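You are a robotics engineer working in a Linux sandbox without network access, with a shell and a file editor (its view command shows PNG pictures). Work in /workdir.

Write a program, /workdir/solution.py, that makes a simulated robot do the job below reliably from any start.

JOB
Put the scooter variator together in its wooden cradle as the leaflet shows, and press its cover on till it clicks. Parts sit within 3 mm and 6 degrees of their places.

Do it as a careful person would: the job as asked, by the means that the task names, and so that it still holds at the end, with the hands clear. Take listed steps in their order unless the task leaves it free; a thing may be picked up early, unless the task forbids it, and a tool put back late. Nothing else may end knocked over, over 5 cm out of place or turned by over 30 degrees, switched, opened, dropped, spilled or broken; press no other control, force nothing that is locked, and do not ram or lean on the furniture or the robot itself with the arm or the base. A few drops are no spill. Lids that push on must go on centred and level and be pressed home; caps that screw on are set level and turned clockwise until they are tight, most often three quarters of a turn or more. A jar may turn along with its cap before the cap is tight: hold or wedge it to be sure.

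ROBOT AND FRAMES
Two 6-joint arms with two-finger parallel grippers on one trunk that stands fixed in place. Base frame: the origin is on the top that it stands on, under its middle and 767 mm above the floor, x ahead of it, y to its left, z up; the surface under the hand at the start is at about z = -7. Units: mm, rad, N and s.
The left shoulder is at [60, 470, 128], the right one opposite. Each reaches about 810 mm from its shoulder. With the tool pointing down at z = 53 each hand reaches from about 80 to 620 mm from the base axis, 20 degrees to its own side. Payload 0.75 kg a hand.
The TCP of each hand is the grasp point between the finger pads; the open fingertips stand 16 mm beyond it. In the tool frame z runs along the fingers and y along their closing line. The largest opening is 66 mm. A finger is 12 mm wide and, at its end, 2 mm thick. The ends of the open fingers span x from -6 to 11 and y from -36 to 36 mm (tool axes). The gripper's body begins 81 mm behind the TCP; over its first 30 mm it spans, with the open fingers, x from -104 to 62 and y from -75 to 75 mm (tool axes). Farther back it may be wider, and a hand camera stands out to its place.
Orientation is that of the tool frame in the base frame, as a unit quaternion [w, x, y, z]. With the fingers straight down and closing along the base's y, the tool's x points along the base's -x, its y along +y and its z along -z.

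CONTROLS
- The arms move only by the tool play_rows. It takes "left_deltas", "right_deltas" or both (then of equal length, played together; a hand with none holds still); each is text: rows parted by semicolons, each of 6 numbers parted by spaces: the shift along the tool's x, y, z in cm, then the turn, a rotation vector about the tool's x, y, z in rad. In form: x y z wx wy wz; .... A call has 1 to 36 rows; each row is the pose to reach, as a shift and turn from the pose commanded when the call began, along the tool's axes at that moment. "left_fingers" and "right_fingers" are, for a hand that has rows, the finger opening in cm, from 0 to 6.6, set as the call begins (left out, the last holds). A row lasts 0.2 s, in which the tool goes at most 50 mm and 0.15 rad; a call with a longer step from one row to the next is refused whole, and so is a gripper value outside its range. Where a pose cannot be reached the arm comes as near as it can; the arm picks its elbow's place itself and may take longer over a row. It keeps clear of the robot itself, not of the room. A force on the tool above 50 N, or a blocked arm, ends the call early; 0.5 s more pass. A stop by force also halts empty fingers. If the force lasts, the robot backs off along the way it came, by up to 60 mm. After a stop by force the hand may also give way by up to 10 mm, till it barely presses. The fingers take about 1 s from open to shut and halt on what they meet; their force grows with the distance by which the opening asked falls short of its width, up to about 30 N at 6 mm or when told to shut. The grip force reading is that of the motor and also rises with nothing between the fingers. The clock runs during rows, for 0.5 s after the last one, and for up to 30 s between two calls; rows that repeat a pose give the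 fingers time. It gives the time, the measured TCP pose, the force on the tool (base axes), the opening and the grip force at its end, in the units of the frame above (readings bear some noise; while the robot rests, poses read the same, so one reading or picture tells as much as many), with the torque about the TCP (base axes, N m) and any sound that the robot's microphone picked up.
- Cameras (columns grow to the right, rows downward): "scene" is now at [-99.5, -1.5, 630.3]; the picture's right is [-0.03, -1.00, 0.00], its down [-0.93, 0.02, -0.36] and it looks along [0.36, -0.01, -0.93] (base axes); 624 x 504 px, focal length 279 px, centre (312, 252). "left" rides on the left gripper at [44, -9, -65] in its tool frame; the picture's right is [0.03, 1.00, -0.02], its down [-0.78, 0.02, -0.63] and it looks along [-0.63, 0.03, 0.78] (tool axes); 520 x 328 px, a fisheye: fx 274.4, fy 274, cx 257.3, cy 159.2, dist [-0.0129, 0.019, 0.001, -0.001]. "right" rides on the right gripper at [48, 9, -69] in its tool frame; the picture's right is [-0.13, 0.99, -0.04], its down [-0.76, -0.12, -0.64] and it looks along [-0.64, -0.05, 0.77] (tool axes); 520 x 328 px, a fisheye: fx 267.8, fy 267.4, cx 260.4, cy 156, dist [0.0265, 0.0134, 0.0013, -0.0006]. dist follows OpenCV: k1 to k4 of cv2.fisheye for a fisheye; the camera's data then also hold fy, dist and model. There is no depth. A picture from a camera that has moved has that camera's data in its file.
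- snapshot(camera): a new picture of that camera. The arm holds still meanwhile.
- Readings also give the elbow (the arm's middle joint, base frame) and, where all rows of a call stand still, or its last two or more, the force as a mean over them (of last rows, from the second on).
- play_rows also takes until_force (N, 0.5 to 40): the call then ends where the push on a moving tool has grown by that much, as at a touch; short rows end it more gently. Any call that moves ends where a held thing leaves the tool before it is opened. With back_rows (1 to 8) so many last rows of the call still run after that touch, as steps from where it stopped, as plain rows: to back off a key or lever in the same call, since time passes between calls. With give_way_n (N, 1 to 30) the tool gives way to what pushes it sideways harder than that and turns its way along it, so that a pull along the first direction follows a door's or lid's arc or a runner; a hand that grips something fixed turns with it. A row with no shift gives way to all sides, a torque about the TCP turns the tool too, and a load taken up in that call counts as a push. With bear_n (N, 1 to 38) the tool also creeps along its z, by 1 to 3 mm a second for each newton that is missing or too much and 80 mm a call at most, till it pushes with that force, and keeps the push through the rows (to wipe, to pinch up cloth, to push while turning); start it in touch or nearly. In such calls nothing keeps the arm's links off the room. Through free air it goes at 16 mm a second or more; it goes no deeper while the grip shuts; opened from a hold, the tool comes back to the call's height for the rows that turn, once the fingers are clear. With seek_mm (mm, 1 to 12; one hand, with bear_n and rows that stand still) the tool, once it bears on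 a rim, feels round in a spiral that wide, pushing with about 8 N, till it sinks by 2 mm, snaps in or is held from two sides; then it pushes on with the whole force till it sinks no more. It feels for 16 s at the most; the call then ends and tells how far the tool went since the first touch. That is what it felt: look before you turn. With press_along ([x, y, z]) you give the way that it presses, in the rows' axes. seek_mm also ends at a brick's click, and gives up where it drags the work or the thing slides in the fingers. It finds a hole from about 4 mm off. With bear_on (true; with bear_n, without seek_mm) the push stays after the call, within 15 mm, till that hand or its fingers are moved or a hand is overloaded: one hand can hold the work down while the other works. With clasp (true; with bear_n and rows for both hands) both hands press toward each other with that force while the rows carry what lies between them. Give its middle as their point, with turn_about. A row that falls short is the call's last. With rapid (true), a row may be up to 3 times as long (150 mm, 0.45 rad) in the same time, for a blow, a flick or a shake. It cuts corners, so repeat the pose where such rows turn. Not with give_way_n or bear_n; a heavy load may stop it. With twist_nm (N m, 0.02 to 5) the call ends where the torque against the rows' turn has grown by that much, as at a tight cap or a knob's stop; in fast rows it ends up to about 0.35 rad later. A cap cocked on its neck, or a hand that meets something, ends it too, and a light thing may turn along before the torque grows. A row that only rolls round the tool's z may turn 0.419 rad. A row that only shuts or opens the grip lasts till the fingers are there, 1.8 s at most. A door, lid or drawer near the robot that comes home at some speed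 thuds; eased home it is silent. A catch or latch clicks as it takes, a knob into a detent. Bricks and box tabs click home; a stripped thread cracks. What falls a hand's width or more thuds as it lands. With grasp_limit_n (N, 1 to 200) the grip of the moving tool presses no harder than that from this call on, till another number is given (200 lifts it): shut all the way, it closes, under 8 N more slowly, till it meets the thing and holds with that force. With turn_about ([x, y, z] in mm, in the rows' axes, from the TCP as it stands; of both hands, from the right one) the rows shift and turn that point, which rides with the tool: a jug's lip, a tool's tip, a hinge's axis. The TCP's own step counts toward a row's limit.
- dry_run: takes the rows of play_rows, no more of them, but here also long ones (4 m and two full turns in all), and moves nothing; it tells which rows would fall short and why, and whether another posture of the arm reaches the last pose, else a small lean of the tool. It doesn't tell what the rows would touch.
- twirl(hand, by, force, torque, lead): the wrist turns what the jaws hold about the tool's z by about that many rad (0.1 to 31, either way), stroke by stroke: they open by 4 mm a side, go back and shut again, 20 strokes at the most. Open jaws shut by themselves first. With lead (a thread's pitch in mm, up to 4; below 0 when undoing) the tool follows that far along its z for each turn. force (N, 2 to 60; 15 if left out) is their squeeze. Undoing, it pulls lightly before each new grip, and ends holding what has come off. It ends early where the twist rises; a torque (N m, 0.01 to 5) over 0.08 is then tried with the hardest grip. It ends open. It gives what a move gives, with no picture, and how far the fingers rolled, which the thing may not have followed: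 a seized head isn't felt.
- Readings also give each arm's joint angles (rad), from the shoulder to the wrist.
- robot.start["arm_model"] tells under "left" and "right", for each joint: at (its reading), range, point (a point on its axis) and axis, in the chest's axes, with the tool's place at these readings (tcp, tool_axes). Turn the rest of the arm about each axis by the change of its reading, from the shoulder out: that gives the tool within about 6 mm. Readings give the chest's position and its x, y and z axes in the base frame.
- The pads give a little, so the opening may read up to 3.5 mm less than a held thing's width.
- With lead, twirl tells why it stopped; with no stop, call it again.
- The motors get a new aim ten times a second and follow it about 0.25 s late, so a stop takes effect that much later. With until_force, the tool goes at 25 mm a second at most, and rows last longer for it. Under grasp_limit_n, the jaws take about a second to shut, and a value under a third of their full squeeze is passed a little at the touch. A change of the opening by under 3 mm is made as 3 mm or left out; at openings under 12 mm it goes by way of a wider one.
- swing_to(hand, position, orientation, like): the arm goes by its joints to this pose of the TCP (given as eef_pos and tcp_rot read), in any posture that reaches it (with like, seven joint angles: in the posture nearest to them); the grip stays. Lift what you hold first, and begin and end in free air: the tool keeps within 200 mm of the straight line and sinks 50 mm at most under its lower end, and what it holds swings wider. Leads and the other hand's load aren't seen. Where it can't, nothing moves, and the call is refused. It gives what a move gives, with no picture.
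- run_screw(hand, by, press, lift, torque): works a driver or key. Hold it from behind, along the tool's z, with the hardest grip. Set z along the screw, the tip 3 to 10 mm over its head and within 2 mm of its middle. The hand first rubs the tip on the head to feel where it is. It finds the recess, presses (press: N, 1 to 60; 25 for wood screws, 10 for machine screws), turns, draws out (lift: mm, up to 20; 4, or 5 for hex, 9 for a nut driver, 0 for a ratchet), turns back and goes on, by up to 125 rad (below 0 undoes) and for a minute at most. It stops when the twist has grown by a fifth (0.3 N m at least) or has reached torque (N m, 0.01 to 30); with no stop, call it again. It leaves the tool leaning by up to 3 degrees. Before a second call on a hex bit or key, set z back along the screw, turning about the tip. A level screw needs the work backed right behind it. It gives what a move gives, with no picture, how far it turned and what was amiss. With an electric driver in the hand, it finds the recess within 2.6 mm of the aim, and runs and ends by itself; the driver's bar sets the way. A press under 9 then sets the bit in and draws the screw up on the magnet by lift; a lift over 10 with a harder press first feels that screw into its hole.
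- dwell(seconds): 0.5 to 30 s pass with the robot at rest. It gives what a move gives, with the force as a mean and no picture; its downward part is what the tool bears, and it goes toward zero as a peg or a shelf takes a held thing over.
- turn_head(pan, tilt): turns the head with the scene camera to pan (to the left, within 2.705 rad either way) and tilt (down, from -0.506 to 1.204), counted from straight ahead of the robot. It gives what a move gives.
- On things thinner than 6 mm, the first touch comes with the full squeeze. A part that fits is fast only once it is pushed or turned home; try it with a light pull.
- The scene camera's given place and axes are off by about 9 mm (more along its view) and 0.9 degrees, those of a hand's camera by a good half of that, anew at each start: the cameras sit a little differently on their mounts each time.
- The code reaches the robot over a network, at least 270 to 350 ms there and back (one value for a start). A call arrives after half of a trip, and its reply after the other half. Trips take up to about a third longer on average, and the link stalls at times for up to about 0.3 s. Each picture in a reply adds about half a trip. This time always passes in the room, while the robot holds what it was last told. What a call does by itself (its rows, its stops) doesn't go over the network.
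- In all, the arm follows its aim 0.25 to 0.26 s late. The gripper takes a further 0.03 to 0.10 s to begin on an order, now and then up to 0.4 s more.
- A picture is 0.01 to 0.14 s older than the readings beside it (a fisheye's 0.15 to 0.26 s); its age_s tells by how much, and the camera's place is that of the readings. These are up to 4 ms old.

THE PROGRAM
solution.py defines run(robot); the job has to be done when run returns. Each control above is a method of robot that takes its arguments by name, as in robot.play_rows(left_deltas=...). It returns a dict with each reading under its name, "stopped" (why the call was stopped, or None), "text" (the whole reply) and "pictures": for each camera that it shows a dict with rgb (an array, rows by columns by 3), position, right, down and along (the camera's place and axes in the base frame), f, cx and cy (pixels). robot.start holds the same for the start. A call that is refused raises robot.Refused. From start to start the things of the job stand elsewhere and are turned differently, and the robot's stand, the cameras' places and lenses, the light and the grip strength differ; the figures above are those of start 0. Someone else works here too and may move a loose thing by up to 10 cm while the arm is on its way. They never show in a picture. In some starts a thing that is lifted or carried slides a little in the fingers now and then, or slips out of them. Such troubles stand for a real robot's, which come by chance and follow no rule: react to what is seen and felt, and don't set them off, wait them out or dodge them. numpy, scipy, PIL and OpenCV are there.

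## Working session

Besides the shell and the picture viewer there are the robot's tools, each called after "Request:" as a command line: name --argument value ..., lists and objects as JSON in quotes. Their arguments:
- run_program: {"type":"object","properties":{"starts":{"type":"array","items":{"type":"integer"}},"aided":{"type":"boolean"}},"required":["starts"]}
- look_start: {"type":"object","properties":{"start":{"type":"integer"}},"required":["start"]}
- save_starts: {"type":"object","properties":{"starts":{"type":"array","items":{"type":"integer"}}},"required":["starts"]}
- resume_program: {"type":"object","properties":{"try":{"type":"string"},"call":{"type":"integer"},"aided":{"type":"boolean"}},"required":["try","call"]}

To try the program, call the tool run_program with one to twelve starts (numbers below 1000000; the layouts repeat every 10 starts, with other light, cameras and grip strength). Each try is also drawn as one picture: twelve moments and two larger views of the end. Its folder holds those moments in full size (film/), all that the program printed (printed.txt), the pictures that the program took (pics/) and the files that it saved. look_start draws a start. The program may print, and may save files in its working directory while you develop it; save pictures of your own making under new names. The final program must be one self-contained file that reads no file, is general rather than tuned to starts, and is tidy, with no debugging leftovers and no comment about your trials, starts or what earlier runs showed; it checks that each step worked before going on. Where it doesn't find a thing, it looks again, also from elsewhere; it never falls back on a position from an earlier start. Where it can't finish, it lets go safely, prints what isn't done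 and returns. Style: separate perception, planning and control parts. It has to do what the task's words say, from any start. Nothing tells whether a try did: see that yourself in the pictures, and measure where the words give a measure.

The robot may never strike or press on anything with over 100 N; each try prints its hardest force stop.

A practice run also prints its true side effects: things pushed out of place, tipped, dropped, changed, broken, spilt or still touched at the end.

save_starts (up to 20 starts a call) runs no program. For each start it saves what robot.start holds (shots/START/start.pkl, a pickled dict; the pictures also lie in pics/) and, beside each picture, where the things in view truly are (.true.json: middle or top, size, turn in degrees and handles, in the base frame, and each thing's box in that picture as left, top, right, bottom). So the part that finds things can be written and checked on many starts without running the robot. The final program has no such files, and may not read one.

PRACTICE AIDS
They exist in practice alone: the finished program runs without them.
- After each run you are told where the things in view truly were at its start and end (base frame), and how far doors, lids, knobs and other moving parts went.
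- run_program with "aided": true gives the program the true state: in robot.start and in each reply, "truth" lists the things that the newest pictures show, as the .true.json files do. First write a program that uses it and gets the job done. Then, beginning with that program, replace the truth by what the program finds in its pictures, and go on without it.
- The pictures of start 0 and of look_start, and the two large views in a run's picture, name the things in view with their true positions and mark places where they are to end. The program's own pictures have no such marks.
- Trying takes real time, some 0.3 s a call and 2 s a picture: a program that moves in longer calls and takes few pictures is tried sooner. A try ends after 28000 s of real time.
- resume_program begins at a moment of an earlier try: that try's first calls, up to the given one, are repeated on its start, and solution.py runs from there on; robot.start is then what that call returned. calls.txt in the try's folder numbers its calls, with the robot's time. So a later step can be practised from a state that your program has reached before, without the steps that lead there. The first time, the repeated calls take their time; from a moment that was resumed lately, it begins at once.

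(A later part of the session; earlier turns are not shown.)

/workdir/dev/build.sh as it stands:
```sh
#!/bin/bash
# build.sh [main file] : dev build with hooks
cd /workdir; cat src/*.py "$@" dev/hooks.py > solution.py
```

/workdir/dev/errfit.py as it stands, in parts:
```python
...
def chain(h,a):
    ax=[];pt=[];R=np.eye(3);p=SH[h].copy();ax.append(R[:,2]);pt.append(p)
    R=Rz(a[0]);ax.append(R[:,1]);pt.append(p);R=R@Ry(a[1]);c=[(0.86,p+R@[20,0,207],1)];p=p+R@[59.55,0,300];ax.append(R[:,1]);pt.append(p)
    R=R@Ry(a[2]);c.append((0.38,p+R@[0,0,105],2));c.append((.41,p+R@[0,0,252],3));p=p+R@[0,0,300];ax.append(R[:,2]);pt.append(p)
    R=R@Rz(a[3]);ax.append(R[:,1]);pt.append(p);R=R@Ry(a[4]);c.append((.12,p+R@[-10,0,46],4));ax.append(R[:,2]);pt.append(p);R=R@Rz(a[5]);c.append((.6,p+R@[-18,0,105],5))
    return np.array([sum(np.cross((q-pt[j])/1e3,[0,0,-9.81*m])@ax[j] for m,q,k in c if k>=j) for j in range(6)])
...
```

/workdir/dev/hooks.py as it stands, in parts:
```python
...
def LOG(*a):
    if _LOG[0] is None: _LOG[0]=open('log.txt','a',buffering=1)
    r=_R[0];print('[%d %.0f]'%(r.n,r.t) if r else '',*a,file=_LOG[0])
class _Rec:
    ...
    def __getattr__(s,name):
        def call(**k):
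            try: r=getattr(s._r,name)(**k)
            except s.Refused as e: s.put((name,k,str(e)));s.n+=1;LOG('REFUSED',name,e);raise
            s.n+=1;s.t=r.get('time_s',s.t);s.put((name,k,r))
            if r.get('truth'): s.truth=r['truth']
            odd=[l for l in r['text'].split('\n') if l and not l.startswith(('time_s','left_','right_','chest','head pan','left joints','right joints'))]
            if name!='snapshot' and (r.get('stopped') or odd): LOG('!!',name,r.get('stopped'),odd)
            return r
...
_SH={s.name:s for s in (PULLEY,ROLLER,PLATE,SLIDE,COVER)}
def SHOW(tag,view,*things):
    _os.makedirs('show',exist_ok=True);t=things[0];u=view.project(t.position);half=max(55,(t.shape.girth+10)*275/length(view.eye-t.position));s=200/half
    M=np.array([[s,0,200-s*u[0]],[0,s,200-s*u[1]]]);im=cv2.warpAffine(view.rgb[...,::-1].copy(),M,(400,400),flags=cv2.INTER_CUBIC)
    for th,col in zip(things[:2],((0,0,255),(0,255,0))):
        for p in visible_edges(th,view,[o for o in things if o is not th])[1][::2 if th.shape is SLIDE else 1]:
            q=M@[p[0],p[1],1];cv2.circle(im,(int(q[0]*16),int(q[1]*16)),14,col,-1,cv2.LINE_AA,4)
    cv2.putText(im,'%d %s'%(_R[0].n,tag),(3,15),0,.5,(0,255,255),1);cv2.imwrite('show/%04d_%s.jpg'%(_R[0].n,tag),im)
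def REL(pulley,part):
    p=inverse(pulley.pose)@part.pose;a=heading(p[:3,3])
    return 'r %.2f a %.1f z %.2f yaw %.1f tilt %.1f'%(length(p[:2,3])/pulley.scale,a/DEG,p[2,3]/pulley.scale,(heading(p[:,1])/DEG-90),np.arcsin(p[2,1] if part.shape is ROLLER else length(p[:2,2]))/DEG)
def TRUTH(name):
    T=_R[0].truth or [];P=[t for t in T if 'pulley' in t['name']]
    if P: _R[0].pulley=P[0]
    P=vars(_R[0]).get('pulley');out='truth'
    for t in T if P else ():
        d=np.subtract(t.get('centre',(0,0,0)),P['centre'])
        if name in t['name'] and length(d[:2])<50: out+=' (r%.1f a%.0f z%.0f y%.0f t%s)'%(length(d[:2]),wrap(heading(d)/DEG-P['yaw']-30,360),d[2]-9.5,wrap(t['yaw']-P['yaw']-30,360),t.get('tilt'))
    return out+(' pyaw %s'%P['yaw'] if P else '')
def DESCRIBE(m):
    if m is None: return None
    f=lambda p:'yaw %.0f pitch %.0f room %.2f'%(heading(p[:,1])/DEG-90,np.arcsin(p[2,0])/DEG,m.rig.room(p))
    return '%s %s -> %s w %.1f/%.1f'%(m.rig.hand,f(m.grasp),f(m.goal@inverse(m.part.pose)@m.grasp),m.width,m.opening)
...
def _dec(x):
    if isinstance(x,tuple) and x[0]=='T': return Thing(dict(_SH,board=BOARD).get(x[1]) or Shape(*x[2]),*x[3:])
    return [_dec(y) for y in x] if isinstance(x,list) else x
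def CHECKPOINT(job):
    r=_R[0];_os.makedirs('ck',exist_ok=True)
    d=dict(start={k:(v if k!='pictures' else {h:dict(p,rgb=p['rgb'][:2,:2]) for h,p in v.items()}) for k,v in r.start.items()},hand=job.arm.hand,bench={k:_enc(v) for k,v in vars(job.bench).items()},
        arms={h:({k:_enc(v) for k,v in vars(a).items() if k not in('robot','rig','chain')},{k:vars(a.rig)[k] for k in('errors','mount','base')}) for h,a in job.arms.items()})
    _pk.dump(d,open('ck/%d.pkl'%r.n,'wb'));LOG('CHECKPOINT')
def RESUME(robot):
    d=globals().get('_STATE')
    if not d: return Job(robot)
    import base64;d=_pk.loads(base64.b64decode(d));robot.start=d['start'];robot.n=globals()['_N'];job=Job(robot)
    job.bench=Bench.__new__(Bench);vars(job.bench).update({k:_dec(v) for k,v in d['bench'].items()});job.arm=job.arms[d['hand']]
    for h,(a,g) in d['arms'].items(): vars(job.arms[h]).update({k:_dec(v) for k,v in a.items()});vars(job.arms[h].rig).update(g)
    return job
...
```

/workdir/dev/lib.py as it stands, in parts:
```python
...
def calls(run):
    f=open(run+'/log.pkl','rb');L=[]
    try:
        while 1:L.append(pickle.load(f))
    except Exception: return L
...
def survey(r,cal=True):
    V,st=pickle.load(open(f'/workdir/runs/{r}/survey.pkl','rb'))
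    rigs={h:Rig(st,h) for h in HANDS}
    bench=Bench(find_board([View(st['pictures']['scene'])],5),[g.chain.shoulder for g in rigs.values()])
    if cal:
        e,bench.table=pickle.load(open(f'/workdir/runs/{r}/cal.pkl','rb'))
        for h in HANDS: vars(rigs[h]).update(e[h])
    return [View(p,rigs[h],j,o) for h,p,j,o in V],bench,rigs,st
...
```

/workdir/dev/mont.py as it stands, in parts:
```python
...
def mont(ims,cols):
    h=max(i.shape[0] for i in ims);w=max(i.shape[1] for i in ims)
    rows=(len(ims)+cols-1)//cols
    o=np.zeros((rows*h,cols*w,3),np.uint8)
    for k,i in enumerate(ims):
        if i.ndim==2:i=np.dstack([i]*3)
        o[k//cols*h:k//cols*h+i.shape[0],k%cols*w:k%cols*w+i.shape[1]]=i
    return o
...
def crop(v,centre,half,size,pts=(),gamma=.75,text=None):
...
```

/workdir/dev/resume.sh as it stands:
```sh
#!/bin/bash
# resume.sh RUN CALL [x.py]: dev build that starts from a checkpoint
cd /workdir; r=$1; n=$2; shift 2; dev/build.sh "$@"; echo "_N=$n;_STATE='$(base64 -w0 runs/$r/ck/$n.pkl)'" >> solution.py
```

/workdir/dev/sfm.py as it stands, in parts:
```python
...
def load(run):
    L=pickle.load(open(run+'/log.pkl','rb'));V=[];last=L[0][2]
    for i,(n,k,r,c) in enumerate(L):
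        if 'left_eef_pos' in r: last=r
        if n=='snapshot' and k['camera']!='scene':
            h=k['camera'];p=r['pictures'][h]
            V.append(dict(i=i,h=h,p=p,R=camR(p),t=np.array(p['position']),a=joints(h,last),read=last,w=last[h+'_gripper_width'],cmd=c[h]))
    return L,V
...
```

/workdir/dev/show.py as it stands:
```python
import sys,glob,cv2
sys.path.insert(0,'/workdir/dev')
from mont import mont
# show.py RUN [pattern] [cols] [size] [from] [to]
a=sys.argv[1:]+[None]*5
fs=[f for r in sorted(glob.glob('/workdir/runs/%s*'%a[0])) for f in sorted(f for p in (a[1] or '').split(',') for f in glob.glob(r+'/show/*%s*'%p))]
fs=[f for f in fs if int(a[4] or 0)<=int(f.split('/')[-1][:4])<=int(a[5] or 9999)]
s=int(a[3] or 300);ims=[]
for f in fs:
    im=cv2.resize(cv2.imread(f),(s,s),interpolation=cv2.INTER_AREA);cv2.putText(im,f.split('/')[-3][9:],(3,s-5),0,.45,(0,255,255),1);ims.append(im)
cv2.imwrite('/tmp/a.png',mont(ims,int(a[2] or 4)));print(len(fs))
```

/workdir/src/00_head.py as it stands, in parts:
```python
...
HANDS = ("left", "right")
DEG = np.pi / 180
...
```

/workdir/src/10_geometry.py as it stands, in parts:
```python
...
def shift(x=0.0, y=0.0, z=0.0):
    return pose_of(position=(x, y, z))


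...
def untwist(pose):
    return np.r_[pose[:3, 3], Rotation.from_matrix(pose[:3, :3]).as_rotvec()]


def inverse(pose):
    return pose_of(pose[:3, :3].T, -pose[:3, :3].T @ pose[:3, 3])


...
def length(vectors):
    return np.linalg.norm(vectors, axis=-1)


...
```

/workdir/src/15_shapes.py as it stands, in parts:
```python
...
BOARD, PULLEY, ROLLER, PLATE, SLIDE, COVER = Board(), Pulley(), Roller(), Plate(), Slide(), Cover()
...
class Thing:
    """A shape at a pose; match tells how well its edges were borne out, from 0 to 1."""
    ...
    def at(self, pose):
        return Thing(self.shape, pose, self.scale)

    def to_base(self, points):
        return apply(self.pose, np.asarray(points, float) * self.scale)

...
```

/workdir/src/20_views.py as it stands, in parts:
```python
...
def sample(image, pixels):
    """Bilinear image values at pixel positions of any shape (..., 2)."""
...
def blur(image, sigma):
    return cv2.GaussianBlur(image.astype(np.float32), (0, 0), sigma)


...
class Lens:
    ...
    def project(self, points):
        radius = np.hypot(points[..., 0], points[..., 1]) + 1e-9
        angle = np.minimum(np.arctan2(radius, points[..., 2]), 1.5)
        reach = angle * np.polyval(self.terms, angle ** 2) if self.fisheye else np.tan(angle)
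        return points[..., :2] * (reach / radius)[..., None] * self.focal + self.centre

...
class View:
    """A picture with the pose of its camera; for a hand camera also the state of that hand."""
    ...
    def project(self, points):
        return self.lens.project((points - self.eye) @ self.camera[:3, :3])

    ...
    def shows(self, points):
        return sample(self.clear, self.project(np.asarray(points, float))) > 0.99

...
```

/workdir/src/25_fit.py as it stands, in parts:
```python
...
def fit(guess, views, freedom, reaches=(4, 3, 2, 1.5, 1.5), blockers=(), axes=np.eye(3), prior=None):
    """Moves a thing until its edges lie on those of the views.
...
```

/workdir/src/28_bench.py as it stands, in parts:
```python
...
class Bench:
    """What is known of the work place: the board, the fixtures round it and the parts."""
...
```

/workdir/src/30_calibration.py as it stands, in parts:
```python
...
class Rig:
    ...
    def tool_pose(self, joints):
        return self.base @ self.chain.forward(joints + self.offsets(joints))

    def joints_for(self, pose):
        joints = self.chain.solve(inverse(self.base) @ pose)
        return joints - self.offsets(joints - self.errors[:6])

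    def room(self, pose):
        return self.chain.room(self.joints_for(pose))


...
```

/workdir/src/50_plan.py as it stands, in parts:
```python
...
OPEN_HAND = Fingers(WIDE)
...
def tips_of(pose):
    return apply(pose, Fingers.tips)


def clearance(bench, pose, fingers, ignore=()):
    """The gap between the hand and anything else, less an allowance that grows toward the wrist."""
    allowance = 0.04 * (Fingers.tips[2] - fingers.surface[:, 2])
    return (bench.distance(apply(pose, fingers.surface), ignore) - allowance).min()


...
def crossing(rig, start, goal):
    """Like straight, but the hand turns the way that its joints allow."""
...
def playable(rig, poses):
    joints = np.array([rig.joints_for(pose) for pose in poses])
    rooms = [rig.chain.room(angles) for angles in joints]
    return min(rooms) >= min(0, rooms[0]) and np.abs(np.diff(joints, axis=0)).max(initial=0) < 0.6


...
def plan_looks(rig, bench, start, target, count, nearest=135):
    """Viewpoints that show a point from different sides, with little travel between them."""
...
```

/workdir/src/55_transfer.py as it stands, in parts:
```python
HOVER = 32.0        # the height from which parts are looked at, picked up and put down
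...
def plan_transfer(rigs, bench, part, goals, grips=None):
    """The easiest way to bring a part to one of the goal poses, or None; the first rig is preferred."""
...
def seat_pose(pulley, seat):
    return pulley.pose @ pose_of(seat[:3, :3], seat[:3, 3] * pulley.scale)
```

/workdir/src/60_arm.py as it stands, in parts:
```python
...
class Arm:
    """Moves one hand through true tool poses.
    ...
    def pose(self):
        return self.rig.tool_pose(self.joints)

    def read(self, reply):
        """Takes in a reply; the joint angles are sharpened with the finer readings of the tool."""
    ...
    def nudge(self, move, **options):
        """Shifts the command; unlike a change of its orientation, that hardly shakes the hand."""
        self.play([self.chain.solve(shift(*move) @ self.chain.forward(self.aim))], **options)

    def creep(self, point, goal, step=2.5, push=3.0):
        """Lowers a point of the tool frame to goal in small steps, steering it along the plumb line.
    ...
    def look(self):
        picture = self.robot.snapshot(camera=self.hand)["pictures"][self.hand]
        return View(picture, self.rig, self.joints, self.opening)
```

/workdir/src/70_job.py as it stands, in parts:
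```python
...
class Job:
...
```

```bash
cd /workdir && sed -n '/^\[397/,$p' runs/019_start42/log.txt | cut -c1-900; echo; sed -n '/^\[298/,/^\[302.*down/p' runs/019_start49/log.txt | cut -c1-200; echo;  sed -n '/^\[252/,/^\[266.*down/p;/^\[290/,/^\[303.*down/p' runs/019_start42/log.txt | cut -c1-120; echo; sed -n '/wedged/,/!!/p' runs/019_start46/log.txt | cut -c1-150; python - <<'E'
exec(open('/workdir/dev/lib.py').read())
L=calls('runs/019_start42');r=L[402][2];print([k for k in r]);print(r['text'][-600:])
E
python dev/show.py 019_start42 "" 5 300 250 420
```

```text
[397 682]   held [ 0.73 -0.13 -0.66] [ 0.14  0.98 -0.  ] 0.83 pulley [ 0.01 -0.05  0.  ] -0.00 0.02
[399 686]       creep [-2.6   0.22 16.57] sink 2.5 lost 2.3 [1.9, 4.4, -2.0]
[400 687]       creep [-0.61  0.22 16.54] sink 3.2 lost 5.5 [1.6, 5.5, -0.3]
[401 687]   down r 0.62 a 164.3 z 9.43 yaw 75.1 tilt 0.6
[401 687] CHECKPOINT
[402 694]   press [252.84  19.35  51.62] time_s: 694.3 | left_eef_pos: [286.2, 463.7, 196.5] | left_tcp_rot: [-0.007, -0.011, 0.999, -0.049] | left_wrist_force: [0.6, -0.8, -3.8] | left_mean force: [0.7, -0.33, -4.4] | left_torque: [0.11, -0.23, 0.0] | left_gripper_width: 66.0 | left_finger_force: 0.0 | left_joint angles: [-0.058, -0.424, 0.0, 2.096, 0.098, 1.489, -0.047] | left_elbow: [-8.9, 465.9, 426.1] | right_eef_pos: [251.0, 21.0, 66.0] | right_tcp_rot: [0.051, -0.406, 0.911, 0.048] | right_wrist_force: [2.0, 5.4, 42.9] | right_mean force: [2.84, 7.31, 32.77] | right_torque: [-0.68, 0.19, 0.0] | right_gripper_width: 36.3 | right_finger_force: 22.1 | right_joint angles: [1.201, 0.567, 0.0, 1.293, -0.002, 1.141, 0.361] | right_
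[402 694]   down r 1.45 a 137.7 z -3.72 yaw 75.2 tilt 6.4
[411 710]   placed left 16.5 r 0.47 a -116.4 z -3.69 yaw 75.1 tilt 0.2 0.81 0.81 truth (r0.0 a55 z12 y-91 t0) pyaw -85.0
[411 710] CHECKPOINT
[412 716] end; cpu 43

[298 541]   held [0.08 0.02 0.08] [0.59 0.87 0.59] 0.81 pulley [ 0.36 -0.01 -0.12] -0.25 0.77
[300 544]       creep [ 0.99 -0.69 22.83] sink 2.5 lost 1.3 [-2.0, 6.3, 0.3]
[301 545]       creep [ 2.69  0.54 21.91] sink 3.2 lost 3.2 [-1.3, 1.2, 2.3]
[302 545]   down r 36.24 a -3.8 z 22.83 yaw -0.0 tilt 0.6

[252 443]   held [-0.56  0.03  0.05] [-0.24  0.19 -0.28] 0.67 pulley [ 0.56 -0.19  0.  ] 0.79 0.03
[254 447]       creep [-0.57 -0.35 22.12] sink 2.5 lost 0.0 [0.6, -0.6, 3.6]
[255 448]       creep [-0.29 -0.28 20.18] sink 2.3 lost 0.0 [1.1, -1.3, 2.6]
[256 449]       creep [ 0.17 -0.41 18.03] sink 2.6 lost 0.0 [0.3, -1.0, 2.7]
[257 450]       creep [ 0.62  0.21 15.24] sink 2.8 lost 0.0 [1.0, -1.3, 2.5]
[258 451]       creep [ 0.68  0.18 12.69] sink 2.7 lost 0.0 [-0.2, 0.1, 3.1]
[259 452]       creep [0.4  0.28 9.97] sink 2.6 lost 0.0 [-0.1, -1.7, 1.4]
[260 454]       creep [-0.51  0.22  6.87] sink 2.5 lost 0.0 [1.4, 0.1, 2.4]
[261 455]       creep [-0.26  0.09  5.2 ] sink 2.1 lost 0.0 [0.3, -1.6, 2.4]
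[262 456]       creep [0.04 0.06 2.91] sink 2.6 lost 0.0 [0.3, -0.4, 1.6]
[263 457]       creep [ 1.   -0.26  1.7 ] sink 2.7 lost 0.9 [1.5, -0.9, 7.7]
[264 458]       creep [ 1.04 -0.18  1.7 ] sink 1.1 lost 2.0 [1.0, -0.9, 6.2]
[265 459]       creep [ 1.09 -0.18  1.71] sink 1.1 lost 3.1 [1.9, 0.3, 9.7]
[266 459]   down r 1.09 a -136.3 z -0.29 yaw -120.6 tilt 0.4
[290 510]   held [ 0.31  0.01 -0.08] [0.26 2.18 0.61] 0.90 pulley [ 0.14  0.39 -0.  ] 0.45 0.76
[292 513]       creep [ 0.26 -0.08 21.57] sink 2.5 lost 0.0 [-2.1, 3.3, 1.4]
[293 514]       creep [ 1.17 -0.27 19.93] sink 3.0 lost 0.6 [0.1, 1.8, 1.5]
[294 515]       creep [ 1.42  0.03 17.82] sink 3.2 lost 0.7 [0.5, -1.9, 3.4]
[295 516]       creep [ 1.74 -0.11 15.81] sink 3.2 lost 0.9 [-0.1, -1.3, 3.3]
[296 517]       creep [ 1.79 -0.04 12.9 ] sink 3.2 lost 0.0 [0.0, -0.4, 3.8]
[297 518]       creep [ 0.85 -0.18  9.54] sink 3.2 lost 0.0 [1.1, -1.3, 2.8]
[298 520]       creep [0.39 0.03 6.29] sink 3.2 lost 0.0 [0.9, -1.4, 2.9]
[299 521]       creep [ 0.89 -0.14  4.16] sink 2.8 lost 0.0 [0.0, -1.8, 3.2]
[300 522]       creep [ 0.54 -0.    1.65] sink 3.1 lost 0.0 [-0.1, -0.8, 5.2]
[301 523]       creep [0.58 0.13 0.89] sink 1.3 lost 0.1 [1.0, -1.3, 5.9]
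[302 524]       creep [0.65 0.08 0.34] sink 1.1 lost 0.4 [1.2, -1.9, 6.0]
[303 524]   down r 37.08 a -0.9 z 1.85 yaw -0.3 tilt 0.4

[213 376] wedged [214.19 207.24  16.72] left yaw -175 pitch 0 room 0.64 -> yaw -85 pitch -1 room 0.62 w 17.6/26.6
[215 379]   hover [-0.25 -0.07 -0.03  0.   -0.06  2.82] 0.75
[217 383]       creep [ 1.24 -0.86 10.02] sink 4.0 lost 0.0 [0.4, -0.3, 2.9]
[218 384]       creep [ 0.78 -0.85  4.29] sink 4.8 lost 0.0 [-0.2, -0.8, 3.6]
[219 385]       creep [2.   0.31 0.73] sink 3.7 lost 0.0 [-0.5, -1.2, 3.3]
[220 386]       creep [ 0.6   0.32 -0.69] sink 1.1 lost 0.0 [0.8, -0.9, 2.2]
[221 388]   grip 15.1 17.6 33.3 [-0.26 -0.26  0.36  0.1  -0.01  0.77]
[222 390] !! play_rows stopped in row 3 (left hand): the held thing left the tool; the commanded pose is now the measured one ['stopped in row 3 (left
['stopped', 'text', 'time_s', 'left_eef_pos', 'left_tcp_rot', 'left_wrist_force', 'left_mean force', 'left_torque', 'left_gripper_width', 'left_finger_force', 'left_joint angles', 'left_elbow', 'right_eef_pos', 'right_tcp_rot', 'right_wrist_force', 'right_mean force', 'right_torque', 'right_gripper_width', 'right_finger_force', 'right_joint angles', 'right_elbow', "right joints allow a turn about the tool's z of", 'chest position', 'chest axes', 'head pan, tilt', 'truth', 'pictures']
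 0.098, 1.489, -0.047]
left_elbow: [-8.9, 465.9, 426.1]
right_eef_pos: [251.0, 21.0, 66.0]
right_tcp_rot: [0.051, -0.406, 0.911, 0.048]
right_wrist_force: [2.0, 5.4, 42.9]
right_mean force: [2.84, 7.31, 32.77]
right_torque: [-0.68, 0.19, 0.0]
right_gripper_width: 36.3
right_finger_force: 22.1
right_joint angles: [1.201, 0.567, 0.0, 1.293, -0.002, 1.141, 0.361]
right_elbow: [136.0, -272.9, 348.9]
right joints allow a turn about the tool's z of: [2.618, -3.316]
chest position: [-0.0, -0.0, 128.0]
chest axes: [[1.0, 0.0, 0.0004], [0.0, 1.0, 0.0], [-0.0004, 0.0, 1.0]]
head pan, tilt: [0.18, 1.126]
19
```

View /tmp/a.png

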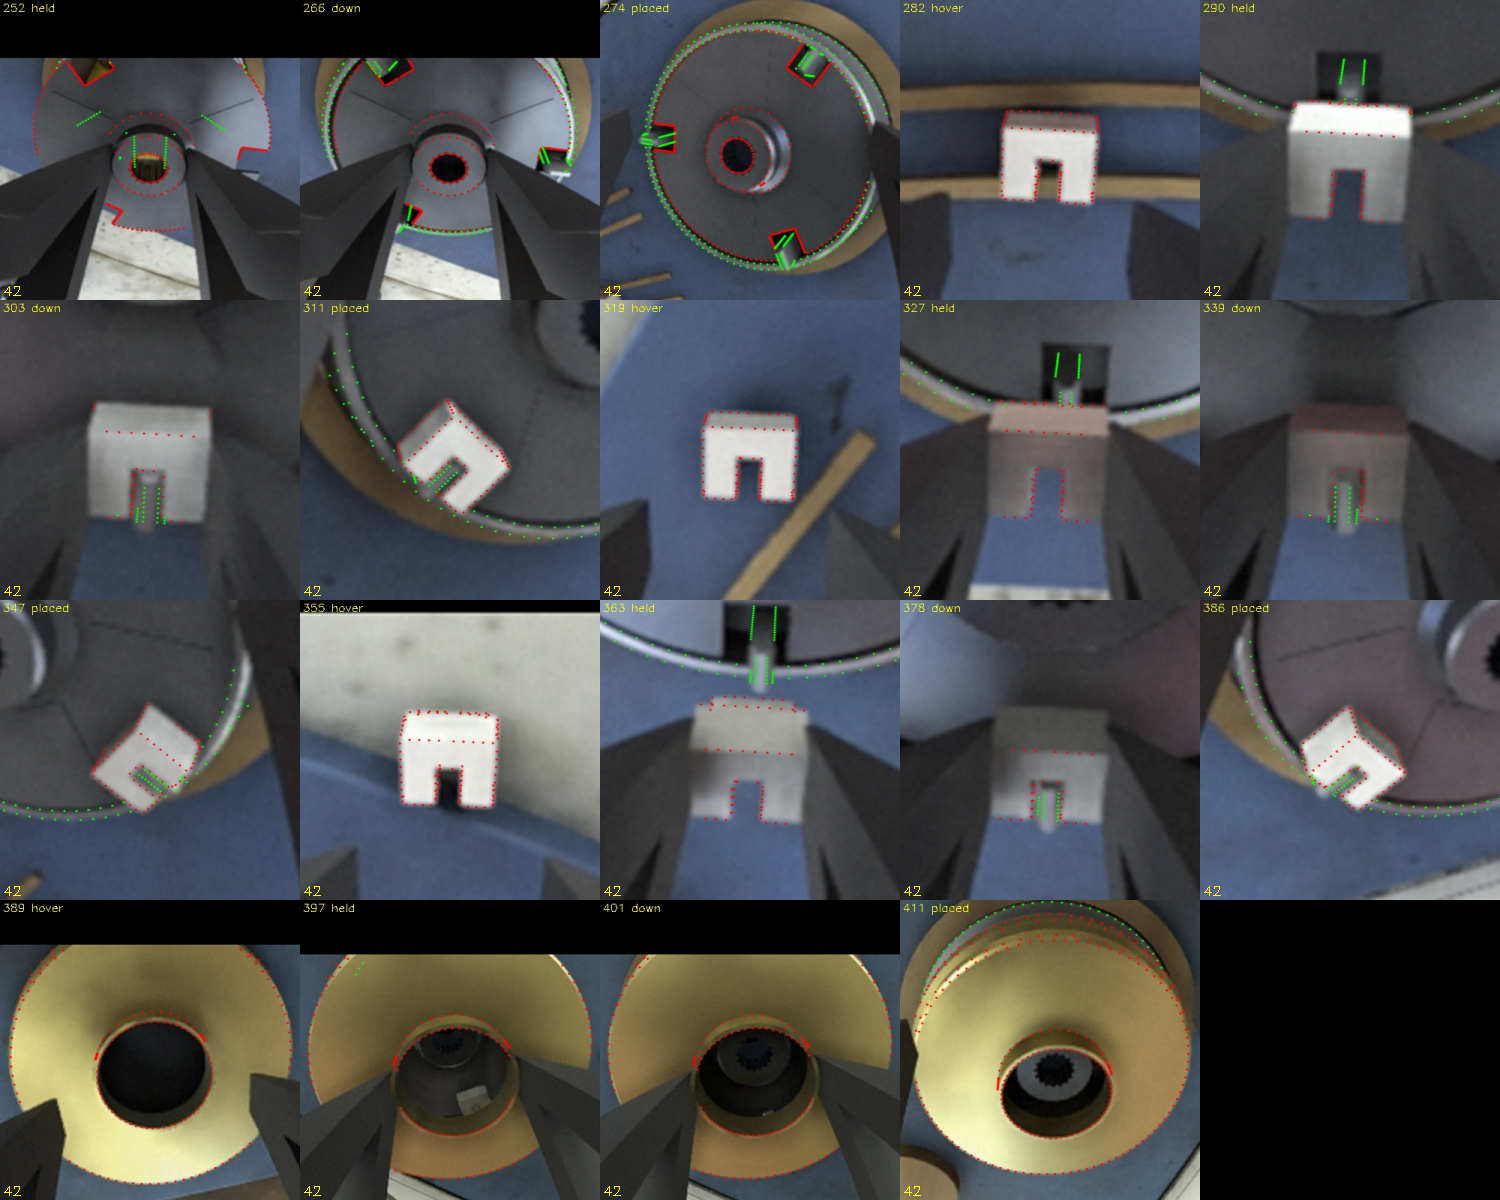

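```bash
cd /workdir && export OMP_NUM_THREADS=1 OPENBLAS_NUM_THREADS=1 && cat >> dev/lib.py <<'E'
_h=open('/workdir/dev/hooks.py').read();exec(_h[_h.index('K6='):_h.index('def SHOW')]+_h[_h.index('def REL'):_h.index('def TRUTH')]+_h[_h.index('def DESCRIBE'):_h.index('def CHECKPOINT')])
def SHOW(*a): pass
class _Bot:
    def __init__(s,st): s.start=st
def job_at(run,n=None):
    """Job rebuilt from the last checkpoint at or before call n"""
    ns=sorted(int(f[:-4]) for f in os.listdir(f'/workdir/runs/{run}/ck'));k=max([k for k in ns if n is None or k<=n] or ns[:1])
    d=pickle.load(open(f'/workdir/runs/{run}/ck/{k}.pkl','rb'));job=Job(_Bot(d['start']))
    job.bench=Bench.__new__(Bench);vars(job.bench).update({k:_dec(v) for k,v in d['bench'].items()});job.arm=job.arms[d['hand']]
    for h,(a,g) in d['arms'].items(): vars(job.arms[h]).update({k:_dec(v) for k,v in a.items()});vars(job.arms[h].rig).update(g)
    return job
def replay(run,job=None):
    """{call: (name,args,reply,{hand:joints},view)}"""
    L=calls('/workdir/runs/'+run);job=job or job_at(run);out={};n0=len(open(f'/workdir/runs/{run}/calls.txt').readlines())-len(L)+1
    arms={h:Arm(job.robot,h) for h in HANDS}
    for i,(name,k,r) in enumerate(L):
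        v=None
        if isinstance(r,str): continue
        if name=='snapshot':
            h=k['camera']
            if h in HANDS: v=View(r['pictures'][h],job.arms[h].rig,arms[h].joints,arms[h].opening)
        else:
            for a in arms.values(): a.read(r)
        out[n0+i]=(name,k,r,{h:a.joints for h,a in arms.items()},v)
    return out
E
cat > /tmp/a.py <<'E'
exec(open('/workdir/dev/lib.py').read())
for run,h,ns in (('019_start42','right',range(394,403)),('019_start49','left',range(295,302)),('019_start46','left',range(220,224))):
    job=job_at(run);R=replay(run,job);rig=job.arms[h].rig
    keys=set(k for c in R.values() for k in c[2]);print(run,[k for k in keys if not k.startswith(('left','right'))])
    for n in ns:
        name,k,r,J,v=R[n]
        if name!='snapshot': print(n,tips_of(rig.tool_pose(J[h]))-job.bench.pulley.position,J[h]*1000,r[h+'_wrist_force'],k[h+'_deltas'].count(';')+1,k[h+'_deltas'].split(';')[-1])
E
python /tmp/a.py
```

```text
019_start42 ['truth', 'head pan, tilt', 'text', 'arm_model', 'stopped', 'time_s', 'pictures', 'chest axes', 'taken', 'chest position']
394 [  47.63 -194.2   -10.23] [ 886.61  236.76 1921.83    3.32  969.15 2485.56] [0.9, 1.0, 3.0] 1 0.000000 0.000000 0.000000 0.000000 0.000000 0.000000
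395 [  48.33 -193.09    6.84] [ 888.31  215.23 1887.08    1.61 1033.06 2491.41] [0.6, 0.4, -5.8] 4  0.655373 0.262565 -2.947650 -0.017325 0.020834 -0.004504
396 [ 0.04  1.34 49.21] [1195.69  667.2  1001.73   11.81 1462.37  356.2 ] [-3.8, -12.3, -1.5] 24  19.759450 -5.572886 -2.868027 0.016451 0.028409 -2.441078
398 [ 0.88 -1.78 30.23] [1196.71  665.83 1067.87   -0.25 1397.26  357.41] [5.4, 12.3, -0.6] 4  0.196734 -0.268766 0.673029 0.001023 -0.022556 0.005544
399 [-0.06 -1.34 30.09] [1198.68  665.69 1068.61   -0.27 1396.15  359.4 ] [1.9, 4.4, -2.0] 1 -0.057597 0.074040 0.254729 0.000000 0.000000 0.000000
400 [ 0.61  0.35 30.07] [1198.58  665.79 1068.46   -0.07 1387.91  359.97] [1.6, 5.5, -0.3] 1 -0.068948 0.025559 0.329415 -0.000000 -0.000000 -0.000000
402 [-1.26 -2.04 16.77] [1200.58  566.73 1292.9    -2.35 1141.22  361.61] [2.0, 5.4, 42.9] 30  0.000000 0.000000 0.000000 0.000000 0.000000 0.000000
019_start49 ['truth', 'head pan, tilt', 'text', 'arm_model', 'stopped', 'time_s', 'pictures', 'chest axes', 'taken', 'chest position']
295 [-72.3  116.52 -22.65] [-1218.39   235.    1966.56    18.79   959.55   157.11] [1.0, -2.0, 4.2] 1 0.000000 0.000000 0.000000 0.000000 0.000000 0.000000
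296 [-72.36 116.72  -2.49] [-1218.62   196.63  1942.37    18.69  1022.13   157.38] [-0.8, 0.3, -5.3] 4  -0.451923 0.061687 -3.211521 -0.002735 -0.030877 0.003370
297 [14.46 35.54 35.63] [-1100.05   464.63  1384.02    24.47  1323.11 -2291.76] [-4.5, 9.0, -0.9] 23  -8.671305 7.553058 -2.977677 -0.038224 0.009045 -2.577101
299 [14.7  35.17 26.83] [-1099.9    484.1   1382.39    24.47  1318.   -2297.18] [-3.7, 8.5, 0.8] 3  0.240310 -0.076343 0.892081 -0.002261 -0.008993 -0.002536
300 [15.36 33.94 26.04] [-1099.89   485.7   1382.41    24.71  1311.   -2297.24] [-2.0, 6.3, 0.3] 1 -0.089603 -0.104239 0.253698 -0.000000 -0.000000 -0.000000
301 [17.22 32.99 25.13] [-1097.43   487.48  1382.58    25.03  1302.46 -2297.41] [-1.3, 1.2, 2.3] 1 -0.043366 0.000833 0.326570 0.000000 0.000000 0.000000
019_start46 ['truth', 'head pan, tilt', 'text', 'stopped in row 3 (left hand)', 'arm_model', 'stopped', 'time_s', 'pictures', 'chest axes', 'taken', 'chest position']
220 [-69.22 108.7  -19.67] [-1083.17    45.66  2215.71    63.74   833.53  1888.15] [0.8, -0.9, 2.2] 1 -0.142028 -0.028090 0.100525 -0.000000 0.000000 0.000000
221 [-69.52 108.91 -20.03] [-1083.93    46.47  2216.22    64.3    833.85  1900.46] [-1.4, 2.5, 7.5] 1 0.000000 0.000000 0.000000 0.000000 0.000000 0.000000
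222 [-69.25 109.29 -13.6 ] [-1046.21   -41.98  2309.34   -10.72   705.16  1990.83] [-2.9, 3.3, -0.7] 27  0.199651 0.313411 -1.178234 -0.017671 0.007238 0.012844Traceback (most recent call last):
  File "/tmp/a.py", line 7, in <module>
    if name!='snapshot': print(n,tips_of(rig.tool_pose(J[h]))-job.bench.pulley.position,J[h]*1000,r[h+'_wrist_force'],k[h+'_deltas'].count(';')+1,k[h+'_deltas'].split(';')[-1])
                                                                                                                      ~^^^^^^^^^^^^^
KeyError: 'left_deltas'
```

```bash
cd /workdir && cat > dev/x4.py <<'E'
def run(robot):
    job=RESUME(robot);bench=job.bench;arm=job.arm;P=bench.pulley
    def T():
        v=arm.look();held=arm.load.at(arm.pose@arm.load.pose)
        f=fit(held,[v],(1,1,1,.03,.03,0));SHOW('t',v,f,P)
        return REL(P,f),[(t['name'][9:12],t['centre'],t['tilt'],t['foot_top_z']) for t in robot.truth if 'cover' in t['name'] or 'pulley' in t['name']]
    arm.creep(arm.load.position,P.position-7*Z,2.5,8)
    LOG(T())
    for k in range(30):
        arm.nudge((0,0,-3));F=arm.reply['right_wrist_force']
        LOG(k,REL(P,arm.load.at(arm.pose@arm.load.pose)),F,*(T() if k%3==0 else ()))
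        if F[2]>44: break
    LOG(T())
    robot.dwell(seconds=2);LOG(T())
E
dev/resume.sh 019_start42 401 dev/x4.py
```

```text
(no output)
```

Request:
resume_program --try "019_start42" --call 401 --aided true

```text
start 42: the program ran to its end; ended at 722 s after 32 calls; force stops 1, the hardest at 56 N; side effects: va cover is still touched; picture: runs/020_start42/film.png
truly, at the start (base frame, mm): yellow roller middle [183.0, 130.0, 11.0], turned -169.0 degrees; yellow roller middle [160.0, 15.0, 11.0], turned -84.0 degrees; yellow roller middle [311.0, -87.0, 11.0], turned 121.0 degrees; yellow roller middle [204.0, 224.0, 11.0], turned -8.0 degrees; yellow roller middle [208.0, 172.0, 11.0], turned 177.0 degrees; yellow roller middle [263.0, 127.0, 11.0], turned 109.0 degrees; ramp plate middle [224.0, -83.0, 17.0], turned -139.0 degrees; slide piece middle [177.0, 177.0, 9.0], turned -178.0 degrees; slide piece middle [147.0, 229.0, 9.0], turned -51.0 degrees; slide piece middle [115.0, 174.0, -2.0], turned 29.0 degrees; variator cover middle [300.0, -172.0, 16.0], turned 74.0 degrees; variator leaflet middle [473.0, 36.0, 128.0], turned -84.0 degrees; variator pulley middle [253.0, 22.0, 23.0], turned -84.0 degrees; blue parts board middle [253.0, 22.0, 3.0], turned -84.0 degrees; rag middle [274.0, -414.0, 9.0], its own corners [[267.0, -403.0, 0.0], [301.0, -426.0, -9.0], [431.0, -382.0, -8.0], [202.0, -341.0, -4.0]], 45% lying open
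truly, at the end (base frame, mm): yellow roller middle [273.0, 37.0, 24.0], turned 37.0 degrees; yellow roller middle [255.0, -2.0, 24.0], turned -84.0 degrees; yellow roller middle [232.0, 8.0, 24.0], turned 36.0 degrees; yellow roller middle [251.0, 47.0, 24.0], turned 96.0 degrees; yellow roller middle [230.0, 33.0, 24.0], turned -23.0 degrees; yellow roller middle [275.0, 13.0, 24.0], turned -24.0 degrees; ramp plate middle [253.0, 23.0, 39.0], turned 156.0 degrees; slide piece middle [268.0, 58.0, 37.0], turned 66.0 degrees; slide piece middle [215.0, 20.0, 37.0], turned -174.0 degrees; slide piece middle [274.0, -7.0, 36.0], turned -54.0 degrees; variator cover middle [253.0, 23.0, 43.0], turned -145.0 degrees; variator pulley middle [253.0, 23.0, 23.0], turned -85.0 degrees; blue parts board middle [253.0, 22.0, 3.0], turned -84.0 degrees; variator leaflet middle [473.0, 36.0, 128.0], turned -84.0 degrees; rag middle [274.0, -414.0, 9.0], its own corners [[267.0, -403.0, 0.0], [301.0, -426.0, -9.0], [431.0, -382.0, -8.0], [202.0, -341.0, -4.0]], 45% lying open
EXC e "solution.py", line 1338, in play
    raise Setback(f"the {self.hand} arm stopped: {reason}")
<run_path>.Setback: the right arm stopped: stopped in row 1 (right hand): the force on the tool passed its limit at 56 N (the readings are from after the stop); the commanded pose is now the measured one
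```

```bash
cd /workdir && cat runs/020_start42/log.txt | cut -c1-230
```

```text
[402 688]       creep [ 0.2   0.14 15.77] sink 2.5 lost 1.4 [3.4, 9.0, 0.3]
[403 690]       creep [ 0.41  0.11 13.65] sink 3.2 lost 1.5 [2.7, 6.7, 0.7]
[404 691]       creep [ 0.42  0.26 11.  ] sink 3.2 lost 0.7 [1.8, 6.2, 0.3]
[405 692]       creep [-0.09  0.36  8.59] sink 3.2 lost 0.4 [3.6, 7.5, 1.6]
[406 693]       creep [0.3  0.16 6.81] sink 3.2 lost 1.0 [2.8, 4.3, 1.9]
[407 694]       creep [0.26 0.28 4.77] sink 3.2 lost 1.2 [1.4, 3.8, 1.4]
[408 695]       creep [0.58 0.64 3.94] sink 3.2 lost 3.2 [2.0, 3.7, 4.1]
[409 696] !! play_rows None ['heard: snap']
[409 696]       creep [0.12 0.57 2.88] sink 2.4 lost 3.9 [0.7, 4.0, 8.8]
[410 697]       creep [0.3  0.58 2.74] sink 1.7 lost 5.5 [1.2, 3.4, 9.8]
[411 698]       creep [0.45 0.51 2.46] sink 1.6 lost 6.7 [0.9, 2.5, 10.6]
[412 700]       creep [1.06 0.22 1.12] sink 1.5 lost 6.2 [1.3, 5.8, 10.5]
[413 701]       creep [1.33 0.29 1.  ] sink 1.1 lost 7.1 [2.3, 6.7, 10.4]
[414 702]       creep [1.3  0.33 0.61] sink 1.1 lost 7.6 [1.8, 6.9, 11.9]
[415 703]       creep [1.41 0.52 0.55] sink 1.1 lost 8.6 [1.7, 5.6, 12.8]
[416 703] ('r 0.99 a 70.5 z -4.70 yaw 75.4 tilt 0.3', [('cov', [252.0, 22.0, 43.0], 0, [28.0, 57.0]), ('pul', [252.0, 22.0, 23.0], 0, [4.0, 43.0])])
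[418 705] 0 r 1.72 a 18.1 z -6.51 yaw 75.4 tilt 1.2 [1.3, 1.8, 14.9] r 0.92 a 69.0 z -4.57 yaw 75.4 tilt 0.4 [('cov', [252.0, 22.0, 42.0], 0, [28.0, 57.0]), ('pul', [252.0, 22.0, 23.0], 0, [4.0, 43.0])]
[419 707] 1 r 1.85 a 16.7 z -6.56 yaw 75.3 tilt 1.7 [0.1, 2.2, 17.8]
[420 708] 2 r 1.85 a 15.7 z -6.51 yaw 75.3 tilt 1.8 [-1.6, -1.9, 18.9]
[422 709] 3 r 2.45 a 12.5 z -6.66 yaw 75.2 tilt 2.1 [-1.3, -1.1, 22.2] r 1.21 a 44.3 z -4.87 yaw 75.2 tilt 0.3 [('cov', [253.0, 22.0, 42.0], 0, [28.0, 57.0]), ('pul', [253.0, 22.0, 23.0], 0, [4.0, 43.0])]
[423 711] 4 r 2.46 a 12.5 z -6.57 yaw 75.2 tilt 2.2 [-2.7, -3.3, 26.3]
[424 712] 5 r 2.60 a 12.8 z -6.56 yaw 75.1 tilt 2.3 [-3.1, -4.9, 30.0]
[426 713] 6 r 2.61 a 10.9 z -6.56 yaw 75.1 tilt 2.3 [-5.3, -12.7, 29.9] r 1.25 a 39.0 z -4.84 yaw 75.1 tilt 0.2 [('cov', [253.0, 23.0, 42.0], 0, [28.0, 57.0]), ('pul', [253.0, 23.0, 23.0], 0, [4.0, 43.0])]
[427 715] 7 r 2.81 a 10.1 z -6.65 yaw 75.1 tilt 2.4 [-5.7, -9.3, 37.0]
[428 716] 8 r 3.03 a 8.1 z -6.64 yaw 75.2 tilt 2.6 [-4.1, -9.7, 39.3]
[430 717] 9 r 3.42 a 6.3 z -6.65 yaw 75.2 tilt 2.8 [-5.7, -11.3, 43.4] r 1.62 a 24.5 z -4.90 yaw 75.2 tilt 0.1 [('cov', [253.0, 23.0, 42.0], 0, [28.0, 57.0]), ('pul', [253.0, 23.0, 23.0], 0, [4.0, 43.0])]
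[431 719] 10 r 3.63 a 2.4 z -6.51 yaw 75.2 tilt 3.0 [-8.3, -17.8, 43.0]
[432 721] !! play_rows stopped in row 1 (right hand): the force on the tool passed its limit at 56 N (the readings are from after the stop); the commanded pose is now the measured one ['stops so far: 1, the hardest at 56 N', 'stop
[433 722] !! swing_to None ['stops so far: 1, the hardest at 56 N']
[433 722] Traceback (most recent call last):
  File "solution.py", line 1678, in run
    try: _run(_Rec(robot))
         ~~~~^^^^^^^^^^^^^
  File "solution.py", line 1603, in run
    arm.nudge((0,0,-3));F=arm.reply['right_wrist_force']
    ~~~~~~~~~^^^^^^^^^^
  File "solution.py", line 1355, in nudge
    self.play([self.chain.solve(shift(*move) @ self.chain.forward(self.aim))], **options)
    ~~~~~~~~~^^^^^^^^^^^^^^^^^^^^^^^^^^^^^^^^^^^^^^^^^^^^^^^^^^^^^^^^^^^^^^^^^^^^^^^^^^^^
  File "solution.py", line 1338, in play
    raise Setback(f"the {self.hand} arm stopped: {reason}")
<run_path>.Setback: the right arm stopped: stopped in row 1 (right hand): the force on the tool passed its limit at 56 N (the readings are from after the stop); the commanded pose is now the measured one

[433 722] end; cpu 0
```

```bash
cd /workdir && export OMP_NUM_THREADS=1 OPENBLAS_NUM_THREADS=1
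cat > /tmp/a.py <<'E'
exec(open('/workdir/dev/lib.py').read())
print([c[2]['heard'] for c in calls('runs/020_start42') if 'heard' in c[2]])
run='019_start49';job=job_at(run);R=replay(run,job);rig=job.arms['left'].rig;bench=job.bench
start=rig.tool_pose(R[350][3]['left']);print(tips_of(start),R[350][3]['left'],clearance(bench,start,OPEN_HAND),rig.room(start),rig.chain.low,rig.chain.high)
part=[p for p in bench.loose if p.shape is SLIDE][0]
for p in plan_looks(rig,bench,rig.tool_pose(R[348][3]['left']),part.position,3): print(tips_of(p),rig.joints_for(p),clearance(bench,p,OPEN_HAND))
m=plan_transfer(job.rigs,bench,part,[seat_pose(bench.pulley,SLIDE.seats[2])]);goal=shift(z=HOVER)@m.grasp
print(DESCRIBE(m),rig.joints_for(goal),clearance(bench,goal,OPEN_HAND))
for lev in (0,50,120):
    up,over=(shift(z=max(0,tips_of(start)[2]+lev-tips_of(p)[2]))@p for p in (start,goal));ac=crossing(rig,up,over)
    print(lev,playable(rig,[up,*ac]),np.round([clearance(bench,p,OPEN_HAND) for p in ac]))
E
python /tmp/a.py
```

```text
['snap']
[125.86  45.15  31.91] [-1.42  0.36  1.7   0.02  1.09  2.73] 17.645250389633407 0.31980378234435136 [-3.05 -1.82  0.03 -3.05 -1.83 -3.05] [3.05 1.22 3.11 3.05 2.2  3.05]
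[126.59  46.08  30.44] [-1.41  0.36  1.7   0.01  1.1   2.74] 18.688508921058226
[117.41  82.21  30.44] [-1.42  0.28  1.84  0.01  1.05  0.11] 26.214458782042854
[97.87 63.17 30.44] [-1.47  0.32  1.78  0.01  1.07 -1.5 ] 14.115553884868294
left yaw -96 pitch -8 room 0.62 -> yaw -54 pitch -7 room 0.58 w 15.1/24.1 [-1.4   0.25  1.88 -0.05  0.91  0.28] 29.310653384702825
0 True [ 15.  15.  18.  24.  19.  12.   7.  -4. -16. -23. -18. -19. -20. -19.  -8.   6.  16.  23.  29.]
50 True [ 15.  15.  18.  24.  19.  12.   7.  -4. -16. -23. -18. -19. -20. -19.  -8.   6.  16.  23.  31.]
120 True [ 15.  15.  18.  24.  19.  12.   7.  -4. -16. -23. -18. -19. -20. -19.  -8.   6.  16.  23.  31.]
```

```bash
cd /workdir && export OMP_NUM_THREADS=1 OPENBLAS_NUM_THREADS=1 && cat > /tmp/a.py <<'E'
exec(open('/workdir/dev/lib.py').read())
ims=[]
for run in ('019_start42','019_start49','019_start46'):
    R=replay(run);ns=sorted(int(f[:-4]) for f in os.listdir(f'runs/{run}/ck'))
    for n in ns[1:]:
        job=job_at(run,n);b=job.bench
        if n==401: continue
        views=[R[k][4] for k in (n-4,n-2,n)];shape=b.fitted[-1].shape;out=''
        for seat in shape.seats:
            g=Thing(shape,seat_pose(b.pulley,seat),b.pulley.scale);bl=[b.pulley]+[p for p in b.fitted if p.shape is not shape]
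            f=fit(g,views,(1.5,1.5,1,.04,.04,.06),blockers=bl)
            top=f.to_base({ROLLER:(0,0,6),SLIDE:(-3.5,0,7)}.get(shape,(25,0,2)))
            col=np.median([sample(blur(v.rgb,2),v.project(top[None]))[0] for v in views if v.shows(top)],0)
            d=untwist(inverse(g.pose)@f.pose)
            out+=' | %.2f %.1f %.1f %s'%(f.match,length(d[:3]),length(d[3:])/DEG,col.astype(int))
        if run[-2:]!='46' and (shape is not ROLLER or len(b.fitted) in(1,4)): print(run[-2:],n,shape.name[:5],out)
    if run=='019_start49':
        for k in (306,308,310,344,346,348): ims.append(crop(R[k][4],b.pulley.position,62,400))
cv2.imwrite('/tmp/a.png',mont(ims,3))
E
python /tmp/a.py; grep -h hover runs/019*/log.txt | awk '{printf "%s ", $NF}'; grep -h grip runs/019*/log.txt | awk '{printf "%.1f ", $4-$5}'
```

```text
42 96 rolle  | 0.75 1.1 3.0 [166 152  41] | 0.26 0.9 1.9 [51 52 55] | 0.13 0.8 1.2 [ 90  94 103] | 0.21 3.7 2.9 [ 93  97 102] | 0.10 3.1 3.5 [72 75 77] | 0.10 0.6 6.1 [85 88 93]
42 183 rolle  | 0.73 0.7 1.8 [174 159  42] | 0.71 0.9 2.5 [178 163  50] | 0.70 0.9 1.0 [186 170  54] | 0.67 0.2 1.3 [179 163  57] | 0.18 2.4 8.2 [83 85 86] | 0.06 1.1 3.1 [86 90 97]
42 274 ramp   | 0.82 1.1 0.7 [77 81 86]
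42 311 slide  | 0.83 0.3 0.3 [210 213 208] | 0.22 1.2 1.2 [55 56 59] | 0.25 1.0 4.6 [56 57 62]
42 347 slide  | 0.86 0.8 1.2 [194 192 186] | 0.77 0.6 1.6 [202 201 196] | 0.31 1.2 1.6 [46 46 46]
42 386 slide  | 0.79 0.6 0.4 [215 215 212] | 0.68 0.5 0.7 [217 214 211] | 0.77 0.9 0.4 [231 230 228]
42 411 cover  | 0.81 1.4 0.2 [18 17 12]
49 97 rolle  | 0.82 1.0 2.0 [195 168  32] | 0.20 3.8 3.2 [57 59 58] | 0.03 1.2 1.4 [90 95 95] | 0.30 1.8 6.5 [111 115 111] | 0.28 3.2 3.0 [62 60 59] | 0.10 1.1 4.8 [59 60 58]
49 188 rolle  | 0.79 1.1 2.3 [204 176  30] | 0.71 1.1 0.9 [199 172  34] | 0.68 0.5 2.4 [202 175  40] | 0.67 1.0 3.2 [213 185  42] | 0.28 2.8 3.1 [75 77 74] | 0.09 1.2 4.0 [62 62 59]
49 281 ramp   | 0.82 0.5 0.8 [ 88 100  91]
49 310 slide  | 0.16 1.1 1.9 [84 81 74] | 0.18 1.6 0.6 [45 45 45] | 0.35 2.3 2.2 [48 48 47]
49 348 slide  | 0.23 3.0 6.5 [173 173 161] | 0.76 0.3 1.1 [193 188 176] | 0.33 1.6 4.3 [53 52 52]
0.94 0.93 0.93 0.92 0.94 0.94 0.84 0.87 0.88 0.78 0.87 0.94 0.95 0.91 0.94 0.95 0.75 0.94 0.94 0.93 0.92 0.94 0.93 0.74 0.84 0.88 -0.7 -0.4 -0.7 -0.7 -0.7 -0.7 -0.4 -1.2 -1.2 -1.2 0.0 -19.4 -0.8 -0.5 -0.8 -0.5 -0.5 -2.5 -0.6 -0.6 -0.6 -0.6 -0.6 -0.6 -0.4 -1.0 -1.0 0.0 1490.0 
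```

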